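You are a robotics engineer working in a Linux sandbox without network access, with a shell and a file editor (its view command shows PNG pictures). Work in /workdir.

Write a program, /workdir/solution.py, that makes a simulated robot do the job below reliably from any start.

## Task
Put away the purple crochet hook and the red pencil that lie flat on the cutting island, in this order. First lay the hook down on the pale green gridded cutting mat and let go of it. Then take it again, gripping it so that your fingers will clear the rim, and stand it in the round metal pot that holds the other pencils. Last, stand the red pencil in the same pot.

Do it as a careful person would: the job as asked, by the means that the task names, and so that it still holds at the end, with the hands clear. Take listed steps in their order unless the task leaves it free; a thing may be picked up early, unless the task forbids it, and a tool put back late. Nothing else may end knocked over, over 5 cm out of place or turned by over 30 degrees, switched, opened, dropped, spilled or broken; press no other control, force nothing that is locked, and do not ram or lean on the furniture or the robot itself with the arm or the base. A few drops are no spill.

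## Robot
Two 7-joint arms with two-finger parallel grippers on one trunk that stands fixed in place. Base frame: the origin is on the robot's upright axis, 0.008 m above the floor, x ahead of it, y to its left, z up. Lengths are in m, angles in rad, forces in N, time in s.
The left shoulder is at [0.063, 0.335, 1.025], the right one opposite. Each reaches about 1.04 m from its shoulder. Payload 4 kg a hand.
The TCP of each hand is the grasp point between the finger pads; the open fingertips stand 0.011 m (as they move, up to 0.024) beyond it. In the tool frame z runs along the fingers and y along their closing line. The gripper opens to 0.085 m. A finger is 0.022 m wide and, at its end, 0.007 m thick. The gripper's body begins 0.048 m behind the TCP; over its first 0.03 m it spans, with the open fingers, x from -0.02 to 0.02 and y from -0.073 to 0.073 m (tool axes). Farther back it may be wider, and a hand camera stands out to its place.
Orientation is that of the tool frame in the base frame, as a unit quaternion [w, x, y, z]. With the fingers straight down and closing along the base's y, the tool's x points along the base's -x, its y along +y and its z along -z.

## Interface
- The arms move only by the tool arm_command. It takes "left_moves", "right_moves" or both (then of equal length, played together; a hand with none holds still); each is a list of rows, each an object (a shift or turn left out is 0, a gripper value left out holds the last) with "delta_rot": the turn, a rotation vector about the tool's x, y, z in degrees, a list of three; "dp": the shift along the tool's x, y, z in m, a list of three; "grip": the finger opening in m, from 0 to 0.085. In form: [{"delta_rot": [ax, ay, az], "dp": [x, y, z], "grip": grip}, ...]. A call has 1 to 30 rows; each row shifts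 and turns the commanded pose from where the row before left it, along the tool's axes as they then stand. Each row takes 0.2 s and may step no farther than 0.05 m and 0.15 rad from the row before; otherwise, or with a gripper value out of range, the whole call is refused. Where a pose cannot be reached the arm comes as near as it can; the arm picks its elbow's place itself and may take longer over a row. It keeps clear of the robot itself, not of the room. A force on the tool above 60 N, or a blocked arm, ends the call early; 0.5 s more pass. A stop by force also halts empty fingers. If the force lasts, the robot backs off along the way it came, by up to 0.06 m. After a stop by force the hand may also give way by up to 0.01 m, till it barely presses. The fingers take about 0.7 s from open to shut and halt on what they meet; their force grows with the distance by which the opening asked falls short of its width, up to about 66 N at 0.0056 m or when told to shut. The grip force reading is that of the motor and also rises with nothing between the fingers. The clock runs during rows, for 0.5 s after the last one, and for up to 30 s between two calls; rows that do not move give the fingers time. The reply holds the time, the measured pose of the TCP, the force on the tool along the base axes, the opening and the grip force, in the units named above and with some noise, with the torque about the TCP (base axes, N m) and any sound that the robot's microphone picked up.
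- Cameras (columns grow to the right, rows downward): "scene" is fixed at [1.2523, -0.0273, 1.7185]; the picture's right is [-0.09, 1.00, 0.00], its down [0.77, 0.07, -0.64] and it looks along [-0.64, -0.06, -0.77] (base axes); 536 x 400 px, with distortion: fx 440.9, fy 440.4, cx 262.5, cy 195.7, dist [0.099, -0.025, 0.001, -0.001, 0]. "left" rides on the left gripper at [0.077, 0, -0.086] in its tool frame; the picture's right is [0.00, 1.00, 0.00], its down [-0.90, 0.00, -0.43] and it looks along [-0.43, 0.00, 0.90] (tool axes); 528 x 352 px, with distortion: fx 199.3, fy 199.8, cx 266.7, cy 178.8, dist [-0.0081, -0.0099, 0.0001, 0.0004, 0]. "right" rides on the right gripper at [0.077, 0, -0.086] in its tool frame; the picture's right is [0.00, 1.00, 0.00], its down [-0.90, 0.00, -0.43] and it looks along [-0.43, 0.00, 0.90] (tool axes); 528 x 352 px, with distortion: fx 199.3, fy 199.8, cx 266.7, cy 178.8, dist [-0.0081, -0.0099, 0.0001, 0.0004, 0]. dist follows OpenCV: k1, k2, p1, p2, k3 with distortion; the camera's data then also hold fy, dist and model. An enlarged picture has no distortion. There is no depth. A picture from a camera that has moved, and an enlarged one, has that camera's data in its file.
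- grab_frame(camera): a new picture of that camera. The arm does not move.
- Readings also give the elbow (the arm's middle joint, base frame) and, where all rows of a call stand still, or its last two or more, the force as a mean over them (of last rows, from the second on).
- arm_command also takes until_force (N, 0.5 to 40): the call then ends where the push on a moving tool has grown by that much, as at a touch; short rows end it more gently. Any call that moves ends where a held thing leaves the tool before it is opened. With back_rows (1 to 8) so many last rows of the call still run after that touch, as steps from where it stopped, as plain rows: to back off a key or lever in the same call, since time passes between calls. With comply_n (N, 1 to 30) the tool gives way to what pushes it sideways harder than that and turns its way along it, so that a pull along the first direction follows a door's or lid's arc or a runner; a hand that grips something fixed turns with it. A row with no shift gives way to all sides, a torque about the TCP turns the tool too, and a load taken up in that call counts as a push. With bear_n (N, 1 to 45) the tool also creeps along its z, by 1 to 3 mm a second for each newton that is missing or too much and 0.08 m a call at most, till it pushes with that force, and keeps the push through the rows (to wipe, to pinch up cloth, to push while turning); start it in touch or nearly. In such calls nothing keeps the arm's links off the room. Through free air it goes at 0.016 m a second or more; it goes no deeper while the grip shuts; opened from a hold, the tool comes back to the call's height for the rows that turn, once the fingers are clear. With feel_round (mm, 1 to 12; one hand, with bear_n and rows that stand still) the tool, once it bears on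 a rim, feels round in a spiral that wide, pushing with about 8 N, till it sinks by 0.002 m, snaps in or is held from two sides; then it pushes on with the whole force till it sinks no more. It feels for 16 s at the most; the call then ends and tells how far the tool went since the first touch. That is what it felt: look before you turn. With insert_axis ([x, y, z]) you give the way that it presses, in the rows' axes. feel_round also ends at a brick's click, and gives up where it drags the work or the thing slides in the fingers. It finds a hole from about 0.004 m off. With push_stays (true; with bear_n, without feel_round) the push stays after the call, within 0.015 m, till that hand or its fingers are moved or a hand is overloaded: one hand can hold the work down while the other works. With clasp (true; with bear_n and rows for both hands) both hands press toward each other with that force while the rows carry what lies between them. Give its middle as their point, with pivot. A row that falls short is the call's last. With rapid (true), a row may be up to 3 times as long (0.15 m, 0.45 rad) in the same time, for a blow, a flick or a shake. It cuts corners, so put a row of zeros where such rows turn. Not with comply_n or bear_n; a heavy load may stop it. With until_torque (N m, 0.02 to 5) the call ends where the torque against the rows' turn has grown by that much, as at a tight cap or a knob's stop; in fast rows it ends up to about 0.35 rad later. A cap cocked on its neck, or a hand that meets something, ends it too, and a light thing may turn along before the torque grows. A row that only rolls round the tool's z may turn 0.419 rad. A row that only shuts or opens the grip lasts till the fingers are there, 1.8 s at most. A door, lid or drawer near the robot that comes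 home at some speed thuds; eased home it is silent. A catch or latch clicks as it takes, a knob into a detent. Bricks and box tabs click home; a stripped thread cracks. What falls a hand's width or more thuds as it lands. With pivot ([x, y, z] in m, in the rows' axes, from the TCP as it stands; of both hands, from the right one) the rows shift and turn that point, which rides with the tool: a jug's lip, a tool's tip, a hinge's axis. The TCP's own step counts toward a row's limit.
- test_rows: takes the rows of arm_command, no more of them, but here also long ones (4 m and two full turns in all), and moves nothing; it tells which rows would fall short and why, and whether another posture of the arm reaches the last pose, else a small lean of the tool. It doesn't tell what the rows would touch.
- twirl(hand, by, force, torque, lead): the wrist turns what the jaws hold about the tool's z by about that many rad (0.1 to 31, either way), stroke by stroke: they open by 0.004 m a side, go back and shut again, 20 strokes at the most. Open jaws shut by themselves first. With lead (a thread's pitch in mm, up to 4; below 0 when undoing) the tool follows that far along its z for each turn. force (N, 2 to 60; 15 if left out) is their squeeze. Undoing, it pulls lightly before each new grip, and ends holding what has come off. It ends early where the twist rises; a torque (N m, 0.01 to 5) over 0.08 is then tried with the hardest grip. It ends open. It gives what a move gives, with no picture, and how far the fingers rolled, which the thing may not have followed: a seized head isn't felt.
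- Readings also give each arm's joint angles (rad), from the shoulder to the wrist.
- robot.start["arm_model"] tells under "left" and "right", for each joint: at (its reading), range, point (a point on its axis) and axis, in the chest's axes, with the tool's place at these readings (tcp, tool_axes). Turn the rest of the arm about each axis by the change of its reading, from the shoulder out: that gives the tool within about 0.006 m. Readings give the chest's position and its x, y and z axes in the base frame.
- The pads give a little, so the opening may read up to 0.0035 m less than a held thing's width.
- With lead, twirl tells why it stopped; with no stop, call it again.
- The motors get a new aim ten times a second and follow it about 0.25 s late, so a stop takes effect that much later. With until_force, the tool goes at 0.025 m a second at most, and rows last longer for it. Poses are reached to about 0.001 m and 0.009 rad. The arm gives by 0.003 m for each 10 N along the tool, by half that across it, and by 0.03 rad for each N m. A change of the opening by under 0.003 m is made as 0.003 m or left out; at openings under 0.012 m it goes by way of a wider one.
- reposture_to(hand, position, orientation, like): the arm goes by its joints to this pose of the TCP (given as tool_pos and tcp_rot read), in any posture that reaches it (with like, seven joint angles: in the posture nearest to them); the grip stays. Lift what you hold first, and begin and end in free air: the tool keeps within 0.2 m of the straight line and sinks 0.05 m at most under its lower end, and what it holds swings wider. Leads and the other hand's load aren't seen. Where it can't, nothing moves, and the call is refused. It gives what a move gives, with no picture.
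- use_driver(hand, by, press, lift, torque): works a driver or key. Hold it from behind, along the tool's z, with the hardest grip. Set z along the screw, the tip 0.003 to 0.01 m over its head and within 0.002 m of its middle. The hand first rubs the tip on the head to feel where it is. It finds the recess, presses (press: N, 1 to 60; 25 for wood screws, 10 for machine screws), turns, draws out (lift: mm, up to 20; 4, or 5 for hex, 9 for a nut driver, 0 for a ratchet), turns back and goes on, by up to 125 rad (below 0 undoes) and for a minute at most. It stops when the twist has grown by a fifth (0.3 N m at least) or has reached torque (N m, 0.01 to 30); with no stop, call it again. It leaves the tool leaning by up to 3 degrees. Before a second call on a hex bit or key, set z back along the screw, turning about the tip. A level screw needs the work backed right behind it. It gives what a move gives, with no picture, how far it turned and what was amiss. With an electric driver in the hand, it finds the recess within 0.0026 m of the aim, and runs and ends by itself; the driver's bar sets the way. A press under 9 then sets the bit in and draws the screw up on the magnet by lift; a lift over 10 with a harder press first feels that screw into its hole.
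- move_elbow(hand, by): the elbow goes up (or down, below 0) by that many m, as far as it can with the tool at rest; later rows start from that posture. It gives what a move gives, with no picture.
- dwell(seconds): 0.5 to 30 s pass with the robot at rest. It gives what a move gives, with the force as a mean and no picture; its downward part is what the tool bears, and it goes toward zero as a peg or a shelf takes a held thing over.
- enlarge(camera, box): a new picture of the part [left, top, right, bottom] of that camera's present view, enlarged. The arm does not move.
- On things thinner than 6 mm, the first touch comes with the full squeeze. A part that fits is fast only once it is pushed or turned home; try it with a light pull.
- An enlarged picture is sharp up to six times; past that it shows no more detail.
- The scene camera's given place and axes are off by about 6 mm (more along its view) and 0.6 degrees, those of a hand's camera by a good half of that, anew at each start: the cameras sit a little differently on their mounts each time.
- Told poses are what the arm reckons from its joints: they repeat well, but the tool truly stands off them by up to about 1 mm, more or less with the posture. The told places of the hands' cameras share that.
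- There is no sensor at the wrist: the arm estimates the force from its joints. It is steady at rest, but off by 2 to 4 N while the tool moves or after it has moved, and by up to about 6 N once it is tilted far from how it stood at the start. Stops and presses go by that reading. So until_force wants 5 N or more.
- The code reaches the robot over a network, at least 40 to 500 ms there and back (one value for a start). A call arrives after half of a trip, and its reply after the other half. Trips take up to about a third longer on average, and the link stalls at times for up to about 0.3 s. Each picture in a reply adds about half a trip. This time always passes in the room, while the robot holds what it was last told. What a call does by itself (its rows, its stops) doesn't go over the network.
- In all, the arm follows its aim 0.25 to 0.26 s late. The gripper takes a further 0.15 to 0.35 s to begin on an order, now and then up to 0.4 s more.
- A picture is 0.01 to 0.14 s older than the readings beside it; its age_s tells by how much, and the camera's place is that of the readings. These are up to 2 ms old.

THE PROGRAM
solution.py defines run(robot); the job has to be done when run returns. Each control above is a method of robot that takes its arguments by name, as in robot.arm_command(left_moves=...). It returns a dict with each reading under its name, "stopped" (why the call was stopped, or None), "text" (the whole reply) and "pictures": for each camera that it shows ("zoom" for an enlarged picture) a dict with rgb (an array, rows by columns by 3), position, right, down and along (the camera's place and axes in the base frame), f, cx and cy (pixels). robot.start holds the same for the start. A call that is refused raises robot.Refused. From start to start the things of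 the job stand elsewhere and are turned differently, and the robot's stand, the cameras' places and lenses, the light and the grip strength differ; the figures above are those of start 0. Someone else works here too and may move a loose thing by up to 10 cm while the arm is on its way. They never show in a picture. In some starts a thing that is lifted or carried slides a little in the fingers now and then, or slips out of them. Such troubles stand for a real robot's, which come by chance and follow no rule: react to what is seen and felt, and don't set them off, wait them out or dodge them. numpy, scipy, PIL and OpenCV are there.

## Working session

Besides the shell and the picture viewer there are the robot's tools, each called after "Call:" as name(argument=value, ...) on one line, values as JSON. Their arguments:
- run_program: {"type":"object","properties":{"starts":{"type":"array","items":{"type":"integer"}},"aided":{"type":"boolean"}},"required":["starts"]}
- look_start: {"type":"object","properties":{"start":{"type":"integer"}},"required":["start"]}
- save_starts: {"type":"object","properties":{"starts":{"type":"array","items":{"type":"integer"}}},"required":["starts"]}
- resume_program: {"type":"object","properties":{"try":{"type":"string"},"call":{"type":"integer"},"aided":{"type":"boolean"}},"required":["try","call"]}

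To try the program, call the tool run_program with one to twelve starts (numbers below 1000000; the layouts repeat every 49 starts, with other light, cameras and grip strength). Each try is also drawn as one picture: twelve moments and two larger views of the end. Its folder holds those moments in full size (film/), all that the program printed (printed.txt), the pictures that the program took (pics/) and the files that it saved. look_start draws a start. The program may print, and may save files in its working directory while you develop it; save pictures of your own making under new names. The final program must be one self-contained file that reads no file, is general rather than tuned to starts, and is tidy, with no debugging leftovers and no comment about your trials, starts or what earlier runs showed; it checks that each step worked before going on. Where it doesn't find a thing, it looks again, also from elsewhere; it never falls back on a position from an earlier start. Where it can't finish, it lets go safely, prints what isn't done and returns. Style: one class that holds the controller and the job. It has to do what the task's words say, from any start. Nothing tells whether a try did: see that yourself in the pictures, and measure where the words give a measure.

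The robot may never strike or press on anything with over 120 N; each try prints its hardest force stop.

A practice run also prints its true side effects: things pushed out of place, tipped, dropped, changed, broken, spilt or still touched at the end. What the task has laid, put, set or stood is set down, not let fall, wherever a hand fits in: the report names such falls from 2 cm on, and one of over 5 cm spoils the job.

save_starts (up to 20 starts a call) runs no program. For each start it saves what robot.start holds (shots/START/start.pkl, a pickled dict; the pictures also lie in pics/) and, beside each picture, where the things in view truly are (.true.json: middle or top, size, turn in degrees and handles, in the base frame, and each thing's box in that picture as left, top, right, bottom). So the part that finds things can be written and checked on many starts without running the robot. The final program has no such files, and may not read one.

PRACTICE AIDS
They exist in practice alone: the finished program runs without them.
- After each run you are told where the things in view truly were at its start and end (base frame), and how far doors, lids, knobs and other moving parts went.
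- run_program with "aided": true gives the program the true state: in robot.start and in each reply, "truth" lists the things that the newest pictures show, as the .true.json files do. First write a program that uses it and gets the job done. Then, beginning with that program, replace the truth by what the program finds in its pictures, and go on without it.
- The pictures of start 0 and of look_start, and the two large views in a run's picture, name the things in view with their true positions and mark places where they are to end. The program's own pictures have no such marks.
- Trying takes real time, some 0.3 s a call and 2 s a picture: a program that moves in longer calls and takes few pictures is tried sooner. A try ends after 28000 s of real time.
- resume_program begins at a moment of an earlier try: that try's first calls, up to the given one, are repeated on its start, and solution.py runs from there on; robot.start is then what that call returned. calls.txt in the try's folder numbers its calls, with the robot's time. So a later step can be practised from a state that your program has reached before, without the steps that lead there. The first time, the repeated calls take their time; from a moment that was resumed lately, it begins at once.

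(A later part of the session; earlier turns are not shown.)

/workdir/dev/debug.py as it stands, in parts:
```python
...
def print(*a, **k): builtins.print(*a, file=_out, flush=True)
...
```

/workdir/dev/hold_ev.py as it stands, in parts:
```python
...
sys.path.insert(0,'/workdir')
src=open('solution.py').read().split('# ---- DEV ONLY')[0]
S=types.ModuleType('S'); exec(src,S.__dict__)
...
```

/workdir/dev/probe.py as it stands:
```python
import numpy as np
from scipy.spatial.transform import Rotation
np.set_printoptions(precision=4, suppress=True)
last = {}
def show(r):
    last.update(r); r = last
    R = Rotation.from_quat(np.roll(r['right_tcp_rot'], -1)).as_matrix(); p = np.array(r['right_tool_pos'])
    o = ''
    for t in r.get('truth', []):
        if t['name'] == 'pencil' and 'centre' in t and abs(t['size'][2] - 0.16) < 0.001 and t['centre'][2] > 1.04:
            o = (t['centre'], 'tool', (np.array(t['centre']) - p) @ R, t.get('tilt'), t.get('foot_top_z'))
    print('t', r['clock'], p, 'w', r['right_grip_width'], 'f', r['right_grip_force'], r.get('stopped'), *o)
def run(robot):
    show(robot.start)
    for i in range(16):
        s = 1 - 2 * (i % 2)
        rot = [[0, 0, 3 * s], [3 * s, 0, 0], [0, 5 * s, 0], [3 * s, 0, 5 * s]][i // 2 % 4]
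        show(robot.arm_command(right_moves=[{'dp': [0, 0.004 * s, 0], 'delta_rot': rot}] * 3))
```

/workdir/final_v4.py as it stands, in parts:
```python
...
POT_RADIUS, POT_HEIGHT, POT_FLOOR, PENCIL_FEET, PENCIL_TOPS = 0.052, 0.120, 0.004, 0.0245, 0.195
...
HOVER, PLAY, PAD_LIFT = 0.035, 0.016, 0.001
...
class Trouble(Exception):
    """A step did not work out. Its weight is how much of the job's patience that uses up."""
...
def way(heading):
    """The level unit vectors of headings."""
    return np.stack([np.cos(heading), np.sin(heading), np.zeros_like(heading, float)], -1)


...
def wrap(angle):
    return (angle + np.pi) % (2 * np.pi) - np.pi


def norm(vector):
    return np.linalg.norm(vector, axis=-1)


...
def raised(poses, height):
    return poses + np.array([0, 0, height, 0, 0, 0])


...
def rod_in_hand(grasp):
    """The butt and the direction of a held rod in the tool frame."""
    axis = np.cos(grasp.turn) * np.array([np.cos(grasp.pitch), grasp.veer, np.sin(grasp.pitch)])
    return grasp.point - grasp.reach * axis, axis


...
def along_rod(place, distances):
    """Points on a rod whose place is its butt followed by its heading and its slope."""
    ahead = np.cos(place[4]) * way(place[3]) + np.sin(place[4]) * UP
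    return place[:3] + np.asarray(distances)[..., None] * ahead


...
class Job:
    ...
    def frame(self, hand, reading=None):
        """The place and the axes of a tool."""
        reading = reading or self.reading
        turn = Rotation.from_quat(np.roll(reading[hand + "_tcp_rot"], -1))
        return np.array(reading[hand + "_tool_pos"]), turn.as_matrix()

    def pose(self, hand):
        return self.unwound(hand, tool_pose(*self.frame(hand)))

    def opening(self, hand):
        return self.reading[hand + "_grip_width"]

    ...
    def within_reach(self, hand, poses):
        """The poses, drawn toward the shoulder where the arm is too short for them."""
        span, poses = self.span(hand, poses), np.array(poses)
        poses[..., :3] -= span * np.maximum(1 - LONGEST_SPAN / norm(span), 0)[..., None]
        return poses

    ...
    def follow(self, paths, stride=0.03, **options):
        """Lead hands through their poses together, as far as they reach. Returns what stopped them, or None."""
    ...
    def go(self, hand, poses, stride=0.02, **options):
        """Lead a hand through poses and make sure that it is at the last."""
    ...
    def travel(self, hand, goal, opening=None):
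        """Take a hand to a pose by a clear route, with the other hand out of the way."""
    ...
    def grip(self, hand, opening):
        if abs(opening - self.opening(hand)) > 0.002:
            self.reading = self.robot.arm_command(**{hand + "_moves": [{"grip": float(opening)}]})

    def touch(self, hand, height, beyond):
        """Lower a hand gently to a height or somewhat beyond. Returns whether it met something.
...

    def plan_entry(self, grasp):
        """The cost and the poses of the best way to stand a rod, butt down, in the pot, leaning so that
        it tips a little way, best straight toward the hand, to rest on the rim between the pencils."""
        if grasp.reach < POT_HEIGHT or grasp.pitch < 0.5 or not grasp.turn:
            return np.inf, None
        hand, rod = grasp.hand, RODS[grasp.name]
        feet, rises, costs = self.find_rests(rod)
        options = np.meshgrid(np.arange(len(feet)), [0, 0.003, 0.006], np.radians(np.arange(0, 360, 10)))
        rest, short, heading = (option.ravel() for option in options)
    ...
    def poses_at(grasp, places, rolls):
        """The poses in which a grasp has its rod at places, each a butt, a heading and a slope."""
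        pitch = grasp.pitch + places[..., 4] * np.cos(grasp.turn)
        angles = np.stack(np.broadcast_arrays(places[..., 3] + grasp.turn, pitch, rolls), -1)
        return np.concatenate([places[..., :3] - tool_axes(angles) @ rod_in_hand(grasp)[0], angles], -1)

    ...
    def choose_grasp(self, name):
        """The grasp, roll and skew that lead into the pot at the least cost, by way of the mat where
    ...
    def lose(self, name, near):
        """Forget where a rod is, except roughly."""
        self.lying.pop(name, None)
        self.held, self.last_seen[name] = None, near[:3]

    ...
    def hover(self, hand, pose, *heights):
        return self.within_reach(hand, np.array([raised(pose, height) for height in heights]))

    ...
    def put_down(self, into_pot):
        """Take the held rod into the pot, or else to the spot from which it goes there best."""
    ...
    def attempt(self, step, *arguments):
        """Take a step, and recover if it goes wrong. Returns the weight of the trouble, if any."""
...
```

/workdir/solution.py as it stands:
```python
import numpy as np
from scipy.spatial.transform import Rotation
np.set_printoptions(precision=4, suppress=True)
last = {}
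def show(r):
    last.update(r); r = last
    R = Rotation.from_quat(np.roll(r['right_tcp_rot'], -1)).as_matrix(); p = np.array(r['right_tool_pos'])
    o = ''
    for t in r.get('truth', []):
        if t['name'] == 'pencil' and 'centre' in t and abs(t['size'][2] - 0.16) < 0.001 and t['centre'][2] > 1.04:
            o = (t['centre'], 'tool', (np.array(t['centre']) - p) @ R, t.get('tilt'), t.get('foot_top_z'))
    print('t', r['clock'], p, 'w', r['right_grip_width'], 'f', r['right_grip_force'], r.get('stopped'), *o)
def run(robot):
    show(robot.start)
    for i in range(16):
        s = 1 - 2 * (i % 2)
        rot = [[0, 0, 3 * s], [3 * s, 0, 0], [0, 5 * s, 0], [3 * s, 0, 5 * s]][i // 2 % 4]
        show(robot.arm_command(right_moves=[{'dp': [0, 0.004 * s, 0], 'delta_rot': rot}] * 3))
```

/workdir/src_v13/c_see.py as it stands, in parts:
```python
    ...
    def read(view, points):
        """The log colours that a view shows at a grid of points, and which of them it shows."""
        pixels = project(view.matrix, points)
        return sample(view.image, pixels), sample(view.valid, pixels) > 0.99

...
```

Call:
resume_program(try="065_start283764", call=173, aided=true)

```text
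start 283764: the program ran to its end; ended at 352 s after 16 calls; force stops 0; side effects: pencil is still touched; picture: runs/068_start283764/film.png
truly, at the start (base frame, m): crochet hook middle [0.607, 0.002, 0.944], turned 70.0 degrees; cutting mat top [0.906, 0.0, 0.941], turned -95.0 degrees; pencil middle [0.516, -0.092, 0.942], turned -94.0 degrees; pencil middle [0.448, -0.065, 1.029], turned -95.0 degrees; pencil middle [0.447, 0.004, 1.022], turned -95.0 degrees; pencil middle [0.424, -0.018, 1.026], turned -95.0 degrees; pencil middle [0.483, 0.003, 1.034], turned -95.0 degrees; pencil middle [0.47, -0.066, 1.025], turned -96.0 degrees; pencil middle [0.5, -0.025, 1.03], turned -95.0 degrees; pencil pot middle [0.461, -0.03, 0.999], turned -95.0 degrees; thread catcher middle [0.331, -0.141, 0.81], turned -95.0 degrees; pattern portfolio middle [0.575, 0.271, 0.983], turned -93.0 degrees; pattern portfolio middle [0.574, 0.263, 0.975], turned -81.0 degrees; pattern portfolio middle [0.572, 0.264, 0.964], turned -91.0 degrees; pin box middle [0.566, -0.2, 0.951], turned -95.0 degrees; pattern portfolio middle [0.576, 0.253, 0.945], turned -88.0 degrees
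truly, at the end (base frame, m): crochet hook middle [0.434, -0.045, 1.014], turned 121.0 degrees; cutting mat top [0.906, 0.0, 0.941], turned -95.0 degrees; pencil pot top [0.461, -0.03, 0.943], turned -95.0 degrees; pencil middle [0.459, -0.04, 1.239], turned -99.0 degrees; pencil middle [0.448, -0.065, 1.029], turned -95.0 degrees; pencil middle [0.47, -0.066, 1.025], turned -96.0 degrees; pencil middle [0.5, -0.025, 1.03], turned -95.0 degrees; pencil middle [0.483, 0.003, 1.034], turned -95.0 degrees; pencil middle [0.424, -0.018, 1.026], turned -95.0 degrees; pencil middle [0.447, 0.004, 1.022], turned -95.0 degrees; pencil pot middle [0.461, -0.03, 0.999], turned -95.0 degrees; pin box middle [0.566, -0.2, 0.951], turned -95.0 degrees; pattern portfolio middle [0.575, 0.271, 0.983], turned -93.0 degrees; pattern portfolio middle [0.574, 0.263, 0.975], turned -81.0 degrees; pattern portfolio middle [0.572, 0.264, 0.964], turned -91.0 degrees; thread catcher middle [0.331, -0.141, 0.81], turned -95.0 degrees
t 330.7 [ 0.4604 -0.0755  1.3047] w 0.0088 f 44.9 None [0.459, -0.036, 1.241] tool [0.0173 0.0002 0.0729] 19 [1.163, 1.318]
t 332.1 [ 0.4484 -0.0791  1.3024] w 0.0088 f 44.4 None [0.445, -0.04, 1.238] tool [0.0175 0.     0.0734] 17 [1.16, 1.316]
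t 333.4 [ 0.46   -0.0756  1.3038] w 0.0088 f 44.8 None [0.459, -0.036, 1.24] tool [0.0174 0.0004 0.073 ] 19 [1.163, 1.317]
t 334.7 [ 0.4489 -0.0794  1.3013] w 0.0088 f 44.9 None [0.458, -0.037, 1.24] tool [0.0175 0.0006 0.073 ] 24 [1.165, 1.315]
t 336.0 [ 0.4601 -0.0762  1.3046] w 0.0088 f 45.1 None [0.459, -0.037, 1.24] tool [0.018  0.0003 0.0734] 19 [1.163, 1.318]
t 337.3 [ 0.4497 -0.0801  1.3026] w 0.0088 f 45.2 None [0.456, -0.057, 1.231] tool [0.0175 0.0004 0.0734] 11 [1.152, 1.311]
t 338.6 [ 0.4601 -0.0767  1.3046] w 0.0088 f 44.6 None [0.459, -0.037, 1.24] tool [0.0178 0.     0.0737] 19 [1.163, 1.318]
t 339.9 [ 0.4485 -0.0788  1.3021] w 0.0088 f 44.9 None [0.454, -0.038, 1.239] tool [0.0178 0.0005 0.0732] 19 [1.162, 1.316]
t 341.2 [ 0.4602 -0.0772  1.3036] w 0.0088 f 44.9 None [0.459, -0.038, 1.24] tool [ 0.0177 -0.      0.0726] 19 [1.163, 1.317]
t 342.5 [ 0.449  -0.081   1.3022] w 0.0088 f 45.0 None [0.445, -0.043, 1.238] tool [0.0175 0.0006 0.0726] 17 [1.159, 1.316]
t 343.9 [ 0.4607 -0.0774  1.3039] w 0.0088 f 44.5 None [0.46, -0.038, 1.24] tool [0.0175 0.0001 0.073 ] 19 [1.162, 1.317]
t 345.2 [ 0.4492 -0.0817  1.3008] w 0.0088 f 45.3 None [0.458, -0.039, 1.239] tool [0.0178 0.0008 0.0735] 24 [1.164, 1.315]
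t 346.5 [ 0.4602 -0.0777  1.3038] w 0.0088 f 45.2 None [0.459, -0.038, 1.24] tool [ 0.0172 -0.0002  0.0732] 19 [1.162, 1.317]
t 347.8 [ 0.4498 -0.0823  1.3022] w 0.0088 f 44.9 None [0.456, -0.059, 1.231] tool [0.0171 0.0001 0.0732] 11 [1.151, 1.31]
t 349.1 [ 0.4604 -0.0781  1.3053] w 0.0088 f 44.4 None [0.459, -0.038, 1.241] tool [0.0172 0.0006 0.0738] 19 [1.164, 1.318]
t 350.6 [ 0.4489 -0.0814  1.3024] w 0.0088 f 44.4 None [0.454, -0.041, 1.239] tool [0.0179 0.0005 0.0732] 19 [1.162, 1.316]
t 352.0 [ 0.4606 -0.0793  1.3037] w 0.0088 f 45.3 None [0.459, -0.04, 1.239] tool [0.018  0.0009 0.0736] 19 [1.162, 1.317]
```

```bash
cd /workdir && python3 - <<'E'
s=open('dev/probe.py').read()
s=s[:s.index('def run')]+'''def run(robot):
    show(robot.start)
    print(robot.start['text'][:700])
'''
open('solution.py','w').write(s)
E
```

```text
(no output)
```

Call:
resume_program(try="065_start283764", call=174, aided=true)

```text
start 283764: the program ran to its end; ended at 333 s after 0 calls; force stops 0; side effects: pencil is still touched; picture: runs/069_start283764/film.png
truly, at the start (base frame, m): crochet hook middle [0.607, 0.002, 0.944], turned 70.0 degrees; cutting mat top [0.906, 0.0, 0.941], turned -95.0 degrees; pencil middle [0.516, -0.092, 0.942], turned -94.0 degrees; pencil middle [0.448, -0.065, 1.029], turned -95.0 degrees; pencil middle [0.447, 0.004, 1.022], turned -95.0 degrees; pencil middle [0.424, -0.018, 1.026], turned -95.0 degrees; pencil middle [0.483, 0.003, 1.034], turned -95.0 degrees; pencil middle [0.47, -0.066, 1.025], turned -96.0 degrees; pencil middle [0.5, -0.025, 1.03], turned -95.0 degrees; pencil pot middle [0.461, -0.03, 0.999], turned -95.0 degrees; thread catcher middle [0.331, -0.141, 0.81], turned -95.0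 degrees; pattern portfolio middle [0.575, 0.271, 0.983], turned -93.0 degrees; pattern portfolio middle [0.574, 0.263, 0.975], turned -81.0 degrees; pattern portfolio middle [0.572, 0.264, 0.964], turned -91.0 degrees; pin box middle [0.566, -0.2, 0.951], turned -95.0 degrees; pattern portfolio middle [0.576, 0.253, 0.945], turned -88.0 degrees
truly, at the end (base frame, m): crochet hook middle [0.434, -0.045, 1.014], turned 121.0 degrees; cutting mat top [0.906, 0.0, 0.941], turned -95.0 degrees; pencil pot top [0.461, -0.03, 0.943], turned -95.0 degrees; pencil middle [0.449, -0.056, 1.234], turned -87.0 degrees; pencil middle [0.448, -0.065, 1.029], turned -95.0 degrees; pencil middle [0.47, -0.066, 1.025], turned -96.0 degrees; pencil middle [0.424, -0.018, 1.026], turned -95.0 degrees; pencil middle [0.5, -0.025, 1.03], turned -95.0 degrees; pencil middle [0.483, 0.003, 1.034], turned -95.0 degrees; pencil middle [0.447, 0.004, 1.022], turned -95.0 degrees; pencil pot middle [0.461, -0.03, 0.999], turned -95.0 degrees; pin box middle [0.566, -0.2, 0.951], turned -95.0 degrees; pattern portfolio middle [0.575, 0.271, 0.983], turned -93.0 degrees; pattern portfolio middle [0.574, 0.263, 0.975], turned -81.0 degrees; thread catcher middle [0.331, -0.141, 0.81], turned -95.0 degrees; pattern portfolio middle [0.572, 0.264, 0.964], turned -91.0 degrees
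t 332.9 [ 0.4358 -0.09    1.2998] w 0.0088 f 44.9 None [0.449, -0.056, 1.234] tool [ 0.017  -0.      0.0733] 23 [1.158, 1.31]
clock: 332.9
left_tool_pos: [0.3219, 0.4201, 1.2595]
left_tcp_rot: [0.002, 0.995, -0.002, 0.099]
left_contact_force: [-2.1, -3.4, 0.6]
left_moment: [0.49, -0.28, 0.21]
left_grip_width: 0.022
left_grip_force: 0.0
left_joint angles: [0.703, -0.288, 0.7, 1.351, 0.187, 1.806, 0.059]
left_elbow: [-0.024, 0.4101, 1.4289]
right_tool_pos: [0.4358, -0.09, 1.2998]
right_tcp_rot: [-0.299, 0.842, -0.429, -0.128]
right_contact_force: [2.2, -0.7, 0.6]
right_moment: [-0.19, 0.5, 0.16]
right_grip_width: 0.0088
right_grip_force: 44.9
right_joint angles: [-0.112, 0.185, -0.333, 1.058, -0.578, 1.682, -1.286]
right_elbow: [0.1341, -0.3439, 1.439]
right joints allow a turn about the tool's z of: [1.745, -5.411]
```

View /workdir/runs/067_start283764/pics/205_zoom.png

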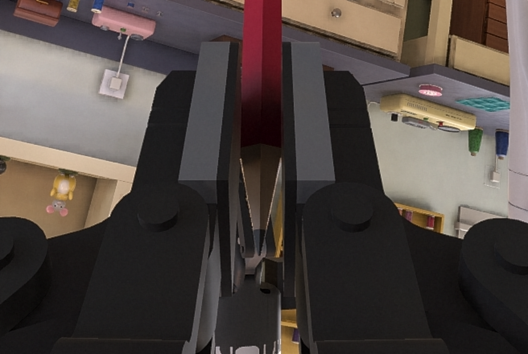

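```bash
cd /workdir && cp final_v4.py solution.py; cat dev/exp.sh; cat build.sh; sed -n 1,70p dev/exp_pen.py; python3 - <<'E'
import glob,re,collections,os
c=collections.defaultdict(list)
for d in sorted(glob.glob('runs/0[2-6]*')):
    if int(d[5:8])>65 or int(d[5:8])<26: continue
    t=''.join(open(f).read() for f in (d+'/printed.txt',d+'/dbg.txt') if os.path.exists(f))
    n=len(open(d+'/calls.txt').read().splitlines()) if os.path.exists(d+'/calls.txt') else 0
    c[int(d.split('start')[1])].append((n,len(re.findall('^stopped.*left the tool|^the.*turned in',t,re.M))))
print([(k,[a for a,b in v]) for k,v in c.items() if not sum(b for a,b in v) and sum(a for a,b in v)>175])
E
```

```text
#!/bin/bash
cat src/a_head.py src/b_move.py src/c_see.py src/d_plan.py src/e_steps.py > solution.py
cat >> solution.py <<F
STEPS = "$*".split()
F
cat >> solution.py <<'F'
def run(robot):
    j=Job.__new__(Job); j.robot=robot; j.reading=robot.start; j.shoulders={h:np.array([0.063,0.335*s,1.025]) for h,s in HANDS.items()}
    h=min(HANDS,key=lambda h:j.pose(h)[2]); name='pencil' if j.opening(h)>.007 else 'crochet hook'; S={}; ims=[]
    def show(tag):
        r=robot.enlarge(camera=h,box=[166,60,366,300]); T=r['truth']; ims.append(cv2.resize(r['pictures']['zoom']['rgb'],(300,360)))
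        for t in T:
            if t['name']=='pencil pot' and 'centre' in t: S['pot']=np.array(t['centre'])
        print(tag,j.opening(h),j.reading[h+'_contact_force'],[(((t['centre']-S['pot'])*1000).round().tolist(),t['yaw'],t['tilt'],round(1000*np.diff(t['foot_top_z'])[0])) for t in T if t['name']==name and (name!='pencil' or abs(t['size'][2]-.16)<.001)])
    show('start')
    for s in STEPS:
        v=float(s[1:])
        if s[0]=='u': j.go(h,raised(j.pose(h),v/1000))
        if s[0]=='o': j.grip(h,j.opening(h)+v/1000)
        if s[0]=='w': j.reading=robot.dwell(seconds=v)
        if s[0]=='l':
            tcp,ax=j.frame(h); pin=tcp+ax@np.array([-.009,0,.022]); az=bearing(pin-S['pot']); foot=S['pot']-.056*UP+.01*way(az)
            R=tipping(az,v); j.follow({h:tool_pose(foot+R@(tcp-foot),R@ax)},0.004)
        show(s)
    cv2.imwrite('exp.jpg',np.hstack(ims)[...,::-1])
F
#!/bin/bash
cd /workdir
python3 - "$1" <<'PY'
import re,sys
parts=[open('src/'+f).read().strip('\n') for f in ('a_head.py','b_move.py','c_see.py','d_plan.py','e_steps.py')]
s=parts[0]+'\n\n\n'+'\n\n'.join(parts[1:])+'\n'
if sys.argv[1]=='final': s=''.join(l for l in s.splitlines(True) if not l.strip().startswith('self.debug'))
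else: s+=open('dev/debug.py').read()
open('solution.py','w').write(s)
PY
python3 -m py_compile solution.py && wc -l solution.py
import numpy as np
from scipy.spatial.transform import Rotation
def run(robot):
    r = robot.start
    h = min(('left','right'), key=lambda h: r[h+'_tool_pos'][2]); pot=[None]
    def show(r, tag):
        for t in r.get('truth', []):
            if t['name']=='pencil pot' and 'centre' in t: pot[0]=np.array(t['centre'])
        out=[]
        for t in r.get('truth', []):
            if t['name']=='pencil' and abs(t['size'][2]-0.16)<0.002: out.append((((t['centre']-pot[0])*1000).round().tolist(), t['tilt'], t['yaw'], round(1000*(t['foot_top_z'][0]-pot[0][2]+.056))))
        print(tag, r.get('clock'), out)
    show(r,'start')
    for s in (0.5,0.5,1,1,2,4,10,20,30):
        robot.dwell(seconds=s); r = robot.grab_frame(camera=h); show(r,'d%s'%s)
[(54, [137, 79, 77, 140, 157]), (57, [177]), (63, [151, 155, 153, 153, 148]), (72, [194]), (73, [189]), (77, [169, 154, 157, 150, 182, 152]), (107, [180]), (108, [152, 153, 179]), (112, [169, 156, 181, 160, 156]), (113, [184]), (115, [359, 156]), (155, [185]), (149, [169, 153, 157, 151, 161]), (162, [192]), (165, [176]), (42, [177]), (414, [194]), (85, [187]), (93, [185]), (580932, [179]), (492420, [203, 128]), (942122, [192]), (882545, [240])]
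```

```bash
cd /workdir && cat > dev/exp_grip.py <<'E'


# ---- EXPERIMENT ----
import json, time
CYCLES = 6
CONDS = [(l, g) for l in (0.0002, 0.001, 0.002) for g in (0, 0.006)]
class Exp(Job):
    def true(s):
        c = [t for t in s.reading.get('truth', []) if t['name'] == 'pencil' and 'centre' in t and abs(t['size'][2] - .16) < .001 and norm((t['centre'] - s.pot)[:2]) > .06]
        return c[0] if c else None
    def off(s):
        t, g = s.true(), s.held
        if not t: return None
        tcp, ax = s.frame(g.hand); b, d = rod_in_hand(g); c = (t['centre'] - tcp) @ ax - (b + d * .08)
        return [round(1000 * v, 1) for v in (c @ d, c @ np.cross(d, [0, 1, 0]), c[1], s.opening(g.hand))] + [s.reading[g.hand + '_grip_force']]
    def cycle(s, grasp, roll, spot, lift, shut, rec):
        hand = grasp.hand
        t = s.true()
        if not t:
            s.reading = dict(s.reading, **s.robot.grab_frame(camera='scene')); t = s.true()
        if not t: raise Trouble('no truth')
        h = np.radians(t['yaw'] - 90); place = np.r_[np.array(t['centre']) - (.08 + s.random.uniform(0, .004)) * way(h), h, 0]
        if norm(place[:2] - spot[:2]) > .02 or abs(wrap(h - spot[3])) > .15: raise Trouble('moved')
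        place[:3] += s.random.normal() * .001 * way(h + np.pi / 2)
        goal = s.poses_at(grasp, place, roll)
        s.go(hand, s.hover(hand, goal, 0.011), 0.01)
        rec['touch'] = s.touch(hand, goal[2], 0.015)
        s.go(hand, raised(s.pose(hand), lift - 0.8 * PLAY * abs(np.sin(roll))))
        rec['dz'] = round(1000 * (s.pose(hand)[2] - goal[2]), 1)
        s.grip(hand, shut); s.held = s.taken = grasp; rec['o'] = [s.off()]; rec['t0'] = s.reading['clock']; rec['F'] = s.reading[hand + '_contact_force']
        s.go(hand, s.hover(hand, s.pose(hand), HOVER), 0.01); rec['o'].append(s.off())
        home = s.poses_at(grasp, spot, roll)
        def run(poses):
            st = s.follow({hand: s.within_reach(hand, np.array(poses))}, 0.03)
            if st: raise Trouble(st)
            rec['o'].append(s.off())
        up = home + np.r_[0.1 * way(home[3]), 0, 0, 0] + [0, 0, .21, 0, -1.3, 0]
        run([raised(home, .07), up])
        for _ in range(3):
            run([up + s.random.uniform(-1, 1, 6) * [.03, .03, .02, .3, .2, .15] for _ in range(5)])
        run([raised(home, .1)])
        s.go(hand, raised(home, .012), 0.01)
        s.touch(hand, home[2], 0.01); s.go(hand, raised(s.pose(hand), PAD_LIFT))
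        s.grip(hand, .009 + PLAY); s.held = None
        s.go(hand, raised(s.pose(hand), .012), 0.01)
    def pick(s, name):
        grasp, roll, skew = s.choose_grasp(name)
        if not (grasp.reach > .13 and grasp.turn and grasp.pitch > .5 and not skew and abs(roll) < .08 and s.lying[name][2] < s.top + .012):
            return super().pick(name)
        spot = s.lying[name]; hand = grasp.hand
        s.travel(hand, s.hover(hand, s.poses_at(grasp, spot, roll), HOVER)[0], .009 + PLAY)
        s.reading = dict(s.reading, **s.robot.grab_frame(camera=hand))
        s.lose(name, along_rod(spot, .08))
        while s.n < CYCLES:
            lift, shut = CONDS[s.n % len(CONDS)]; s.n += 1
            rec = dict(lift=lift, shut=shut, pitch=round(np.degrees(grasp.pitch)), roll=round(np.degrees(roll)))
            try: s.cycle(grasp, roll, spot, lift, shut, rec)
            except Trouble as e: rec['err'] = str(e)[:70]; raise
            finally: rec['t1'] = s.reading['clock']; s.out.write(json.dumps(rec) + '\n'); s.out.flush()
    def stand(s, path): s.put_down(False)
def run(robot):
    import builtins
    j = Exp(robot); j.n = 0; j.out = open('grip.txt', 'w'); j.awaits_mat = set(); j.random = np.random.default_rng(int(time.time() * 1000))
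    log = open('say.txt', 'w'); globals()['print'] = lambda *a: builtins.print(*a, file=log, flush=True)
    for _ in range(45):
        j.inspected = True
        j.attempt(j.advance, 'pencil')
        if j.n >= CYCLES or 'pencil' in j.standing: break
    builtins.print(j.n)
E
cat final_v4.py dev/exp_grip.py > solution.py
```

```text
(no output)
```

Call:
run_program(starts=[63], aided=true)

```text
start 63: the program ran to its end; ended at 1274 s after 514 calls; force stops 0; side effects: none; picture: runs/070_start63/film.png
truly, at the start (base frame, m): crochet hook middle [0.713, 0.079, 0.942], turned -86.0 degrees; cutting mat top [0.779, -0.207, 0.939], turned -176.0 degrees; pencil middle [0.629, 0.164, 0.941], turned -176.0 degrees; thread tangle middle [0.536, -0.083, 0.944], turned -114.0 degrees; pin box middle [0.529, 0.097, 0.949], turned -176.0 degrees; pencil middle [0.669, 0.227, 1.032], turned 9.0 degrees; thread catcher middle [0.551, 0.338, 0.808], turned -176.0 degrees; marking chalk middle [0.637, -0.159, 0.944], turned -156.0 degrees; pencil middle [0.676, 0.191, 1.02], turned 9.0 degrees; pencil middle [0.691, 0.25, 1.028], turned 9.0 degrees; pencil middle [0.704, 0.175, 1.024], turned 9.0 degrees; thread tangle middle [0.558, -0.342, 0.944], turned -112.0 degrees; thimble middle [0.629, -0.277, 0.95], turned -176.0 degrees; pencil pot middle [0.706, 0.214, 0.997], turned 9.0 degrees; pencil middle [0.739, 0.231, 1.023], turned 8.0 degrees; pencil middle [0.743, 0.21, 1.027], turned 9.0 degrees
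truly, at the end (base frame, m): crochet hook middle [0.713, 0.079, 0.942], turned -86.0 degrees; cutting mat top [0.779, -0.207, 0.939], turned -176.0 degrees; pencil pot top [0.706, 0.214, 0.941], turned 9.0 degrees; pencil middle [0.629, 0.164, 0.941], turned -176.0 degrees; thread tangle middle [0.558, -0.342, 0.944], turned -112.0 degrees; pin box middle [0.529, 0.097, 0.949], turned -176.0 degrees; thimble middle [0.629, -0.277, 0.95], turned -176.0 degrees; thread tangle middle [0.536, -0.083, 0.944], turned -114.0 degrees; marking chalk middle [0.637, -0.159, 0.944], turned -156.0 degrees; pencil middle [0.669, 0.227, 1.032], turned 9.0 degrees; pencil middle [0.676, 0.191, 1.02], turned 9.0 degrees; thread catcher middle [0.551, 0.338, 0.808], turned -176.0 degrees; pencil middle [0.691, 0.25, 1.028], turned 9.0 degrees; pencil middle [0.704, 0.175, 1.024], turned 9.0 degrees
0
```

```bash
cd /workdir; d=$(ls -d runs/* | tail -1); cat $d/grip.txt $d/say.txt
```

```text
there is no safe way to take the pencil
there is no safe way to take the pencil
there is no safe way to take the pencil
there is no safe way to take the pencil
there is no safe way to take the pencil
there is no safe way to take the pencil
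there is no safe way to take the pencil
there is no safe way to take the pencil
there is no safe way to take the pencil
there is no safe way to take the pencil
there is no safe way to take the pencil
there is no safe way to take the pencil
there is no safe way to take the pencil
there is no safe way to take the pencil
there is no safe way to take the pencil
there is no safe way to take the pencil
there is no safe way to take the pencil
there is no safe way to take the pencil
there is no safe way to take the pencil
there is no safe way to take the pencil
there is no safe way to take the pencil
there is no safe way to take the pencil
```

```bash
cd /workdir; ls -d runs/* | tail -3; python3 - <<'E'
import sys; sys.path.insert(0,'dev')
s=open('dev/exp_grip.py').read()
if 'def plan_entry' not in s:
    s=s.replace("    def stand(s, path): s.put_down(False)\n","""    def stand(s, path): s.put_down(False)
    def plan_entry(s, g):
        if s.held or g.reach < POT_HEIGHT or g.pitch < 0.5 or not g.turn: return np.inf, None
        return 10 + 12 * abs(g.pitch - s.want), None
""")
    s=s.replace("""    for _ in range(45):
        j.inspected = True
        j.attempt(j.advance, 'pencil')
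        if j.n >= CYCLES or 'pencil' in j.standing: break
""","""    j.want = np.radians(j.random.choice([40, 50, 60, 60])); bad = 0
    for _ in range(45):
        j.inspected = True
        w = j.attempt(j.advance, 'pencil'); bad += w > 1
        if j.n >= CYCLES or 'pencil' in j.standing or bad: break
""")
    open('dev/exp_grip.py','w').write(s)
E
cat final_v4.py dev/exp_grip.py > solution.py; tail -16 solution.py
```

```text
runs/068_start283764
runs/069_start283764
runs/070_start63
            except Trouble as e: rec['err'] = str(e)[:70]; raise
            finally: rec['t1'] = s.reading['clock']; s.out.write(json.dumps(rec) + '\n'); s.out.flush()
    def stand(s, path): s.put_down(False)
    def plan_entry(s, g):
        if s.held or g.reach < POT_HEIGHT or g.pitch < 0.5 or not g.turn: return np.inf, None
        return 10 + 12 * abs(g.pitch - s.want), None
def run(robot):
    import builtins
    j = Exp(robot); j.n = 0; j.out = open('grip.txt', 'w'); j.awaits_mat = set(); j.random = np.random.default_rng(int(time.time() * 1000))
    log = open('say.txt', 'w'); globals()['print'] = lambda *a: builtins.print(*a, file=log, flush=True)
    j.want = np.radians(j.random.choice([40, 50, 60, 60])); bad = 0
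    for _ in range(45):
        j.inspected = True
        w = j.attempt(j.advance, 'pencil'); bad += w > 1
        if j.n >= CYCLES or 'pencil' in j.standing or bad: break
    builtins.print(j.n)
```

Call:
run_program(starts=[63], aided=true)

```text
start 63: the program ran to its end; ended at 306 s after 146 calls; force stops 0; side effects: none; picture: runs/071_start63/film.png
truly, at the start (base frame, m): crochet hook middle [0.713, 0.079, 0.942], turned -86.0 degrees; cutting mat top [0.779, -0.207, 0.939], turned -176.0 degrees; pencil middle [0.629, 0.164, 0.941], turned -176.0 degrees; thread tangle middle [0.536, -0.083, 0.944], turned -114.0 degrees; pin box middle [0.529, 0.097, 0.949], turned -176.0 degrees; pencil middle [0.669, 0.227, 1.032], turned 9.0 degrees; thread catcher middle [0.551, 0.338, 0.808], turned -176.0 degrees; marking chalk middle [0.637, -0.159, 0.944], turned -156.0 degrees; pencil middle [0.676, 0.191, 1.02], turned 9.0 degrees; pencil middle [0.691, 0.25, 1.028], turned 9.0 degrees; pencil middle [0.704, 0.175, 1.024], turned 9.0 degrees; thread tangle middle [0.558, -0.342, 0.944], turned -112.0 degrees; thimble middle [0.629, -0.277, 0.95], turned -176.0 degrees; pencil pot middle [0.706, 0.214, 0.997], turned 9.0 degrees; pencil middle [0.739, 0.231, 1.023], turned 8.0 degrees; pencil middle [0.743, 0.21, 1.027], turned 9.0 degrees
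truly, at the end (base frame, m): crochet hook middle [0.713, 0.079, 0.942], turned -86.0 degrees; cutting mat top [0.779, -0.207, 0.939], turned -176.0 degrees; pencil middle [0.687, -0.27, 0.944], turned 13.0 degrees; marking chalk middle [0.637, -0.159, 0.944], turned -156.0 degrees; thimble middle [0.629, -0.278, 0.95], turned -176.0 degrees; cutting mat middle [0.779, -0.207, 0.938], turned -176.0 degrees; fabric square middle [0.824, -0.204, 0.94], its own corners [[0.914, -0.095, 0.94], [0.715, -0.115, 0.94], [0.735, -0.314, 0.94], [0.934, -0.294, 0.94]], 100% lying open; thread tangle middle [0.558, -0.342, 0.944], turned -112.0 degrees; thread tangle middle [0.536, -0.083, 0.944], turned -114.0 degrees; near island drawer middle [0.649, -0.105, 0.781], slid to 0.0 (shut 0.0, open 0.312); pin box middle [0.529, 0.097, 0.949], turned -176.0 degrees; pattern portfolio middle [0.683, -0.565, 0.943], turned -173.0 degrees; sewing pattern middle [0.687, -0.584, 1.004], turned -173.0 degrees; pencil middle [0.704, 0.175, 1.024], turned 9.0 degrees; sewing pattern middle [0.68, -0.592, 0.954], turned -171.0 degrees; sewing pattern middle [0.686, -0.595, 0.984], turned -172.0 degrees
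truly, parts that move: near island drawer slides from 0 (shut) to 312 (open) mm: 0 at the start, 0 to 0 on the way, 0 at the end
6
```

```bash
cd /workdir; cp final_v4.py solution.py; d=$(ls -d runs/* | tail -1); cat $d/grip.txt $d/say.txt
```

```text
{"lift": 0.0002, "shut": 0, "pitch": 40, "roll": 0, "touch": true, "dz": -0.1, "o": [[4.2, -0.1, 0.8, 8.8, 80.3], [3.6, -0.3, 0.7, 8.8, 80.9], [4.7, 11.6, -0.7, 8.8, 81.0], [4.0, 12.7, -1.1, 8.8, 80.8], [4.0, 14.4, -1.4, 8.8, 80.6], [7.0, 21.2, -1.9, 8.8, 80.1], [7.7, 20.9, -2.3, 9.2, 80.4]], "t0": 123.1, "F": [-0.2, -0.4, 2.8], "t1": 155.4}
{"lift": 0.0002, "shut": 0.006, "pitch": 40, "roll": 0, "err": "moved", "t1": 155.4}
{"lift": 0.001, "shut": 0, "pitch": 40, "roll": 0, "err": "moved", "t1": 195.3}
{"lift": 0.001, "shut": 0.006, "pitch": 40, "roll": 0, "err": "moved", "t1": 231.9}
{"lift": 0.002, "shut": 0, "pitch": 40, "roll": 0, "err": "moved", "t1": 270.2}
{"lift": 0.002, "shut": 0.006, "pitch": 40, "roll": 0, "err": "moved", "t1": 305.7}
moved
moved
moved
moved
moved
```

```bash
cd /workdir && python3 - <<'E'
s=open('dev/exp_grip.py').read()
s=s.replace("h = np.radians(t['yaw'] - 90); place","h = spot[3] + wrap(4 * (np.radians(t['yaw'] - 90) - spot[3])) / 4; place")
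s=s.replace("raise Trouble('moved')","raise Trouble('moved %s %s' % ((place - spot).round(3), t['yaw']))")
s=s.replace("CYCLES = 6","CYCLES = 12").replace("CONDS = [(l, g) for l in (0.0002, 0.001, 0.002) for g in (0, 0.006)]","CONDS = [(l, g) for l in (0.001,) for g in (0, 0.0065, 0.005)]")
s=s.replace("> .02 or abs(wrap(h - spot[3])) > .15","> .03 or abs(wrap(h - spot[3])) > .2")
open('dev/exp_grip.py','w').write(s)
E
cat final_v4.py dev/exp_grip.py > solution.py
```

```text
(no output)
```

Call:
run_program(starts=[63,77,112,149,108,54], aided=true)

```text
start 63: the program ran to its end; ended at 524 s after 232 calls; force stops 0; side effects: none; picture: runs/072_start63/film.png
truly, at the start (base frame, m): crochet hook middle [0.713, 0.079, 0.942], turned -86.0 degrees; cutting mat top [0.779, -0.207, 0.939], turned -176.0 degrees; pencil middle [0.629, 0.164, 0.941], turned -176.0 degrees; thread tangle middle [0.536, -0.083, 0.944], turned -114.0 degrees; pin box middle [0.529, 0.097, 0.949], turned -176.0 degrees; pencil middle [0.669, 0.227, 1.032], turned 9.0 degrees; thread catcher middle [0.551, 0.338, 0.808], turned -176.0 degrees; marking chalk middle [0.637, -0.159, 0.944], turned -156.0 degrees; pencil middle [0.676, 0.191, 1.02], turned 9.0 degrees; pencil middle [0.691, 0.25, 1.028], turned 9.0 degrees; pencil middle [0.704, 0.175, 1.024], turned 9.0 degrees; thread tangle middle [0.558, -0.342, 0.944], turned -112.0 degrees; thimble middle [0.629, -0.277, 0.95], turned -176.0 degrees; pencil pot middle [0.706, 0.214, 0.997], turned 9.0 degrees; pencil middle [0.739, 0.231, 1.023], turned 8.0 degrees; pencil middle [0.743, 0.21, 1.027], turned 9.0 degrees
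truly, at the end (base frame, m): crochet hook middle [0.713, 0.079, 0.942], turned -86.0 degrees; cutting mat top [0.779, -0.207, 0.939], turned -176.0 degrees; pencil pot top [0.706, 0.214, 0.941], turned 9.0 degrees; pencil middle [0.689, -0.164, 0.944], turned 3.0 degrees; thimble middle [0.629, -0.277, 0.95], turned -176.0 degrees; cutting mat middle [0.779, -0.207, 0.938], turned -176.0 degrees; marking chalk middle [0.645, -0.155, 0.944], turned -170.0 degrees; fabric square middle [0.824, -0.204, 0.94], its own corners [[0.914, -0.095, 0.94], [0.715, -0.115, 0.94], [0.735, -0.314, 0.94], [0.934, -0.294, 0.94]], 100% lying open; thread tangle middle [0.558, -0.342, 0.944], turned -112.0 degrees; thread tangle middle [0.536, -0.083, 0.944], turned -114.0 degrees; near island drawer middle [0.649, -0.105, 0.781], slid to 0.0 (shut 0.0, open 0.312); pattern portfolio middle [0.683, -0.565, 0.943], turned -173.0 degrees; sewing pattern middle [0.687, -0.584, 1.004], turned -173.0 degrees; sewing pattern middle [0.68, -0.592, 0.954], turned -171.0 degrees; sewing pattern middle [0.679, -0.594, 0.964], turned -178.0 degrees; sewing pattern middle [0.686, -0.595, 0.984], turned -172.0 degrees
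truly, parts that move: near island drawer slides from 0 (shut) to 312 (open) mm: 0 at the start, 0 to 0 on the way, 0 at the end
12

start 77: the program ran to its end; ended at 531 s after 230 calls; force stops 0; side effects: none; picture: runs/072_start77/film.png
truly, at the start (base frame, m): crochet hook middle [0.699, -0.003, 0.937], turned 126.0 degrees; cutting mat top [0.797, -0.225, 0.934], turned -177.0 degrees; pencil middle [0.648, 0.146, 0.936], turned -175.0 degrees; pin box middle [0.548, 0.08, 0.944], turned -177.0 degrees; thread tangle middle [0.554, -0.1, 0.939], turned -114.0 degrees; pencil middle [0.667, 0.196, 1.018], turned -177.0 degrees; pencil middle [0.664, 0.217, 1.022], turned -177.0 degrees; thread catcher middle [0.572, 0.322, 0.803], turned -177.0 degrees; pencil middle [0.712, 0.172, 1.023], turned -177.0 degrees; marking chalk middle [0.655, -0.176, 0.939], turned -157.0 degrees; pencil middle [0.707, 0.248, 1.019], turned -177.0 degrees; pencil pot middle [0.701, 0.21, 0.992], turned -177.0 degrees; thread tangle middle [0.575, -0.359, 0.939], turned -112.0 degrees; pencil middle [0.736, 0.193, 1.027], turned -176.0 degrees; thimble middle [0.646, -0.295, 0.945], turned -177.0 degrees; pencil middle [0.733, 0.229, 1.015], turned -177.0 degrees
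truly, at the end (base frame, m): crochet hook middle [0.699, -0.003, 0.937], turned 126.0 degrees; cutting mat top [0.797, -0.225, 0.934], turned -177.0 degrees; pencil middle [0.7, -0.269, 0.939], turned -3.0 degrees; thimble middle [0.646, -0.295, 0.945], turned -177.0 degrees; thread tangle middle [0.575, -0.359, 0.939], turned -112.0 degrees; cutting mat middle [0.797, -0.225, 0.933], turned -177.0 degrees; marking chalk middle [0.655, -0.176, 0.939], turned -157.0 degrees; fabric square middle [0.842, -0.223, 0.935], its own corners [[0.932, -0.114, 0.935], [0.733, -0.133, 0.935], [0.752, -0.332, 0.935], [0.951, -0.313, 0.935]], 100% lying open; pattern portfolio middle [0.698, -0.582, 0.938], turned -174.0 degrees; sewing pattern middle [0.703, -0.602, 0.999], turned -173.0 degrees; sewing pattern middle [0.695, -0.609, 0.949], turned -172.0 degrees; sewing pattern middle [0.695, -0.612, 0.959], turned -179.0 degrees; sewing pattern middle [0.702, -0.612, 0.979], turned -172.0 degrees; thread tangle middle [0.554, -0.1, 0.939], turned -114.0 degrees; sewing pattern middle [0.706, -0.621, 0.969], turned -166.0 degrees; sewing pattern middle [0.703, -0.622, 0.989], turned -169.0 degrees
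truly, parts that move: near island drawer slides from 0 (shut) to 312 (open) mm: 0 at the start, 0 to 0 on the way, 0 at the end
12

start 112: the program ran to its end; ended at 473 s after 262 calls; force stops 0; side effects: island thimble was pushed out of place; picture: runs/072_start112/film.png
truly, at the start (base frame, m): crochet hook middle [0.713, 0.079, 0.942], turned -86.0 degrees; cutting mat top [0.779, -0.208, 0.939], turned -176.0 degrees; pencil middle [0.629, 0.163, 0.941], turned -176.0 degrees; pin box middle [0.529, 0.096, 0.949], turned -176.0 degrees; pencil middle [0.669, 0.226, 1.032], turned 9.0 degrees; thread tangle middle [0.536, -0.084, 0.944], turned -114.0 degrees; thread catcher middle [0.551, 0.338, 0.808], turned -176.0 degrees; pencil middle [0.676, 0.191, 1.02], turned 9.0 degrees; pencil middle [0.692, 0.25, 1.028], turned 9.0 degrees; pencil middle [0.704, 0.175, 1.024], turned 9.0 degrees; pencil pot middle [0.706, 0.213, 0.997], turned 9.0 degrees; pencil middle [0.739, 0.23, 1.023], turned 8.0 degrees; pencil middle [0.743, 0.209, 1.027], turned 9.0 degrees; marking chalk middle [0.637, -0.159, 0.944], turned -156.0 degrees; thread tangle middle [0.558, -0.343, 0.944], turned -112.0 degrees; thimble middle [0.629, -0.278, 0.95], turned -176.0 degrees
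truly, at the end (base frame, m): crochet hook middle [0.713, 0.079, 0.942], turned -86.0 degrees; cutting mat top [0.779, -0.208, 0.939], turned -176.0 degrees; pencil middle [0.513, -0.103, 0.941], turned 2.0 degrees; thread tangle middle [0.536, -0.084, 0.944], turned -114.0 degrees; pin box middle [0.529, 0.096, 0.949], turned -176.0 degrees; marking chalk middle [0.636, -0.16, 0.944], turned -156.0 degrees; thimble middle [0.564, -0.225, 0.947], turned -166.0 degrees; near island drawer middle [0.649, -0.105, 0.781], slid to 0.0 (shut 0.0, open 0.312); pencil middle [0.676, 0.191, 1.02], turned 9.0 degrees; pencil middle [0.704, 0.175, 1.024], turned 9.0 degrees; pencil middle [0.669, 0.226, 1.032], turned 9.0 degrees; pencil pot middle [0.706, 0.213, 0.997], turned 9.0 degrees; thread tangle middle [0.558, -0.343, 0.944], turned -112.0 degrees; cutting mat middle [0.779, -0.208, 0.938], turned -176.0 degrees; thread catcher middle [0.551, 0.338, 0.808], turned -176.0 degrees; pencil middle [0.743, 0.209, 1.027], turned 9.0 degrees
truly, parts that move: near island drawer slides from 0 (shut) to 312 (open) mm: 0 at the start, 0 to 0 on the way, 0 at the end
12

start 149: the program ran to its end; ended at 442 s after 237 calls; force stops 0; side effects: none; picture: runs/072_start149/film.png
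truly, at the start (base frame, m): crochet hook middle [0.775, -0.017, 0.937], turned 178.0 degrees; cutting mat top [0.774, -0.314, 0.935], turned 176.0 degrees; pencil pot top [0.731, 0.129, 0.936], turned 176.0 degrees; pencil middle [0.671, 0.073, 0.936], turned 178.0 degrees; thread tangle middle [0.548, -0.16, 0.939], turned -121.0 degrees; pin box middle [0.564, 0.019, 0.944], turned 176.0 degrees; marking chalk middle [0.638, -0.248, 0.939], turned -164.0 degrees; thread tangle middle [0.537, -0.42, 0.939], turned -119.0 degrees; thimble middle [0.615, -0.364, 0.946], turned 176.0 degrees; pencil middle [0.695, 0.12, 1.019], turned 176.0 degrees; pencil middle [0.696, 0.142, 1.022], turned 176.0 degrees; thread catcher middle [0.617, 0.256, 0.803], turned 176.0 degrees; pencil middle [0.737, 0.091, 1.024], turned 176.0 degrees; pencil middle [0.742, 0.167, 1.02], turned 176.0 degrees; pencil pot middle [0.731, 0.129, 0.992], turned 176.0 degrees; pencil middle [0.764, 0.109, 1.027], turned 177.0 degrees
truly, at the end (base frame, m): crochet hook middle [0.775, -0.017, 0.937], turned 178.0 degrees; cutting mat top [0.774, -0.314, 0.935], turned 176.0 degrees; pencil pot top [0.731, 0.129, 0.936], turned 176.0 degrees; pencil middle [0.667, -0.359, 0.939], turned -16.0 degrees; thimble middle [0.615, -0.364, 0.946], turned 176.0 degrees; thread tangle middle [0.537, -0.42, 0.939], turned -119.0 degrees; cutting mat middle [0.774, -0.314, 0.933], turned 176.0 degrees; marking chalk middle [0.638, -0.248, 0.939], turned -164.0 degrees; fabric square middle [0.819, -0.317, 0.935], its own corners [[0.921, -0.219, 0.935], [0.721, -0.214, 0.935], [0.716, -0.414, 0.935], [0.916, -0.419, 0.935]], 100% lying open; pattern portfolio middle [0.632, -0.656, 0.938], turned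 179.0 degrees; sewing pattern middle [0.634, -0.676, 0.999], turned 180.0 degrees; sewing pattern middle [0.626, -0.682, 0.949], turned -178.0 degrees; sewing pattern middle [0.625, -0.685, 0.959], turned 174.0 degrees; sewing pattern middle [0.632, -0.687, 0.979], turned -179.0 degrees; sewing pattern middle [0.635, -0.695, 0.969], turned -173.0 degrees; sewing pattern middle [0.633, -0.696, 0.989], turned -176.0 degrees
truly, parts that move: near island drawer slides from 0 (shut) to 312 (open) mm: 0 at the start, 0 to 0 on the way, 0 at the end
12

start 108: the program ran to its end; ended at 410 s after 235 calls; force stops 0; side effects: pencil on the floor; pencil was dropped, not set down; picture: runs/072_start108/film.png
truly, at the start (base frame, m): crochet hook middle [0.61, 0.017, 0.928], turned 91.0 degrees; cutting mat top [0.794, -0.174, 0.925], turned -174.0 degrees; pencil pot top [0.697, 0.29, 0.927], turned -166.0 degrees; pencil middle [0.628, 0.19, 0.927], turned -174.0 degrees; thread tangle middle [0.545, -0.061, 0.93], turned -111.0 degrees; pin box middle [0.53, 0.119, 0.953], turned 6.0 degrees; marking chalk middle [0.649, -0.132, 0.93], turned -154.0 degrees; thimble middle [0.646, -0.251, 0.937], turned -174.0 degrees; pencil middle [0.661, 0.291, 1.013], turned -166.0 degrees; pencil middle [0.667, 0.27, 1.009], turned -166.0 degrees; thread tangle middle [0.578, -0.319, 0.93], turned -109.0 degrees; thread catcher middle [0.542, 0.361, 0.794], turned -174.0 degrees; pencil middle [0.716, 0.255, 1.014], turned -166.0 degrees; pencil middle [0.696, 0.329, 1.01], turned -166.0 degrees; pencil pot middle [0.697, 0.29, 0.983], turned -166.0 degrees; pencil middle [0.736, 0.281, 1.018], turned -165.0 degrees
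truly, at the end (base frame, m): crochet hook middle [0.61, 0.017, 0.928], turned 91.0 degrees; cutting mat top [0.794, -0.174, 0.925], turned -174.0 degrees; pencil pot top [0.697, 0.29, 0.927], turned -166.0 degrees; pencil middle [0.364, -0.067, 0.001], turned 160.0 degrees; pin box middle [0.53, 0.119, 0.953], turned 6.0 degrees; thread tangle middle [0.578, -0.319, 0.93], turned -109.0 degrees; thimble middle [0.621, -0.243, 0.937], turned -148.0 degrees; thread tangle middle [0.545, -0.061, 0.93], turned -111.0 degrees; marking chalk middle [0.649, -0.132, 0.93], turned -154.0 degrees; pencil middle [0.661, 0.291, 1.013], turned -166.0 degrees; pencil middle [0.667, 0.27, 1.009], turned -166.0 degrees; thread catcher middle [0.542, 0.361, 0.794], turned -174.0 degrees
truly, parts that move: near island drawer slides from 0 (shut) to 312 (open) mm: 0 at the start, 0 to 0 on the way, 0 at the end
8

start 54: the program ran to its end; ended at 522 s after 240 calls; force stops 0; side effects: none; picture: runs/072_start54/film.png
truly, at the start (base frame, m): crochet hook middle [0.607, 0.002, 0.944], turned 70.0 degrees; cutting mat top [0.906, 0.0, 0.941], turned -95.0 degrees; pencil middle [0.516, -0.092, 0.942], turned -94.0 degrees; pencil middle [0.483, 0.002, 1.034], turned -95.0 degrees; pencil middle [0.447, 0.004, 1.022], turned -95.0 degrees; pencil middle [0.424, -0.018, 1.026], turned -95.0 degrees; pencil middle [0.5, -0.025, 1.03], turned -95.0 degrees; pencil pot middle [0.461, -0.03, 0.999], turned -95.0 degrees; pencil middle [0.448, -0.065, 1.029], turned -95.0 degrees; pencil middle [0.47, -0.066, 1.025], turned -96.0 degrees; pattern portfolio middle [0.574, 0.262, 0.975], turned -81.0 degrees; pattern portfolio middle [0.575, 0.271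, 0.983], turned -93.0 degrees; pattern portfolio middle [0.572, 0.264, 0.964], turned -91.0 degrees; pattern portfolio middle [0.576, 0.253, 0.945], turned -88.0 degrees; pattern portfolio middle [0.583, 0.268, 0.954], turned -80.0 degrees; thread catcher middle [0.331, -0.141, 0.81], turned -95.0 degrees
truly, at the end (base frame, m): crochet hook middle [0.607, 0.002, 0.944], turned 70.0 degrees; cutting mat top [0.905, 0.004, 0.941], turned -96.0 degrees; pencil middle [0.774, -0.078, 0.945], turned -177.0 degrees; cutting mat middle [0.905, 0.004, 0.94], turned -96.0 degrees; marking chalk middle [0.834, -0.129, 0.946], turned -76.0 degrees; fabric square middle [0.91, 0.048, 0.942], its own corners [[0.816, 0.154, 0.942], [0.804, -0.046, 0.942], [1.003, -0.058, 0.942], [1.016, 0.141, 0.942]], 100% lying open; thread tangle middle [0.745, -0.222, 0.946], turned -33.0 degrees; near island drawer middle [0.784, -0.113, 0.782], slid to 0.0 (shut 0.0, open 0.312); thimble middle [0.95, -0.157, 0.952], turned -96.0 degrees; pencil middle [0.5, -0.027, 1.03], turned -95.0 degrees; pin box middle [0.566, -0.201, 0.951], turned -95.0 degrees; pencil middle [0.483, 0.002, 1.034], turned -95.0 degrees; pencil middle [0.47, -0.066, 1.025], turned -96.0 degrees; pencil pot middle [0.461, -0.03, 0.999], turned -95.0 degrees; pattern portfolio middle [0.576, 0.253, 0.945], turned -88.0 degrees; pencil middle [0.447, 0.004, 1.022], turned -95.0 degrees
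truly, parts that move: near island drawer slides from 0 (shut) to 312 (open) mm: 0 at the start, 0 to 0 on the way, 0 at the end
12
```

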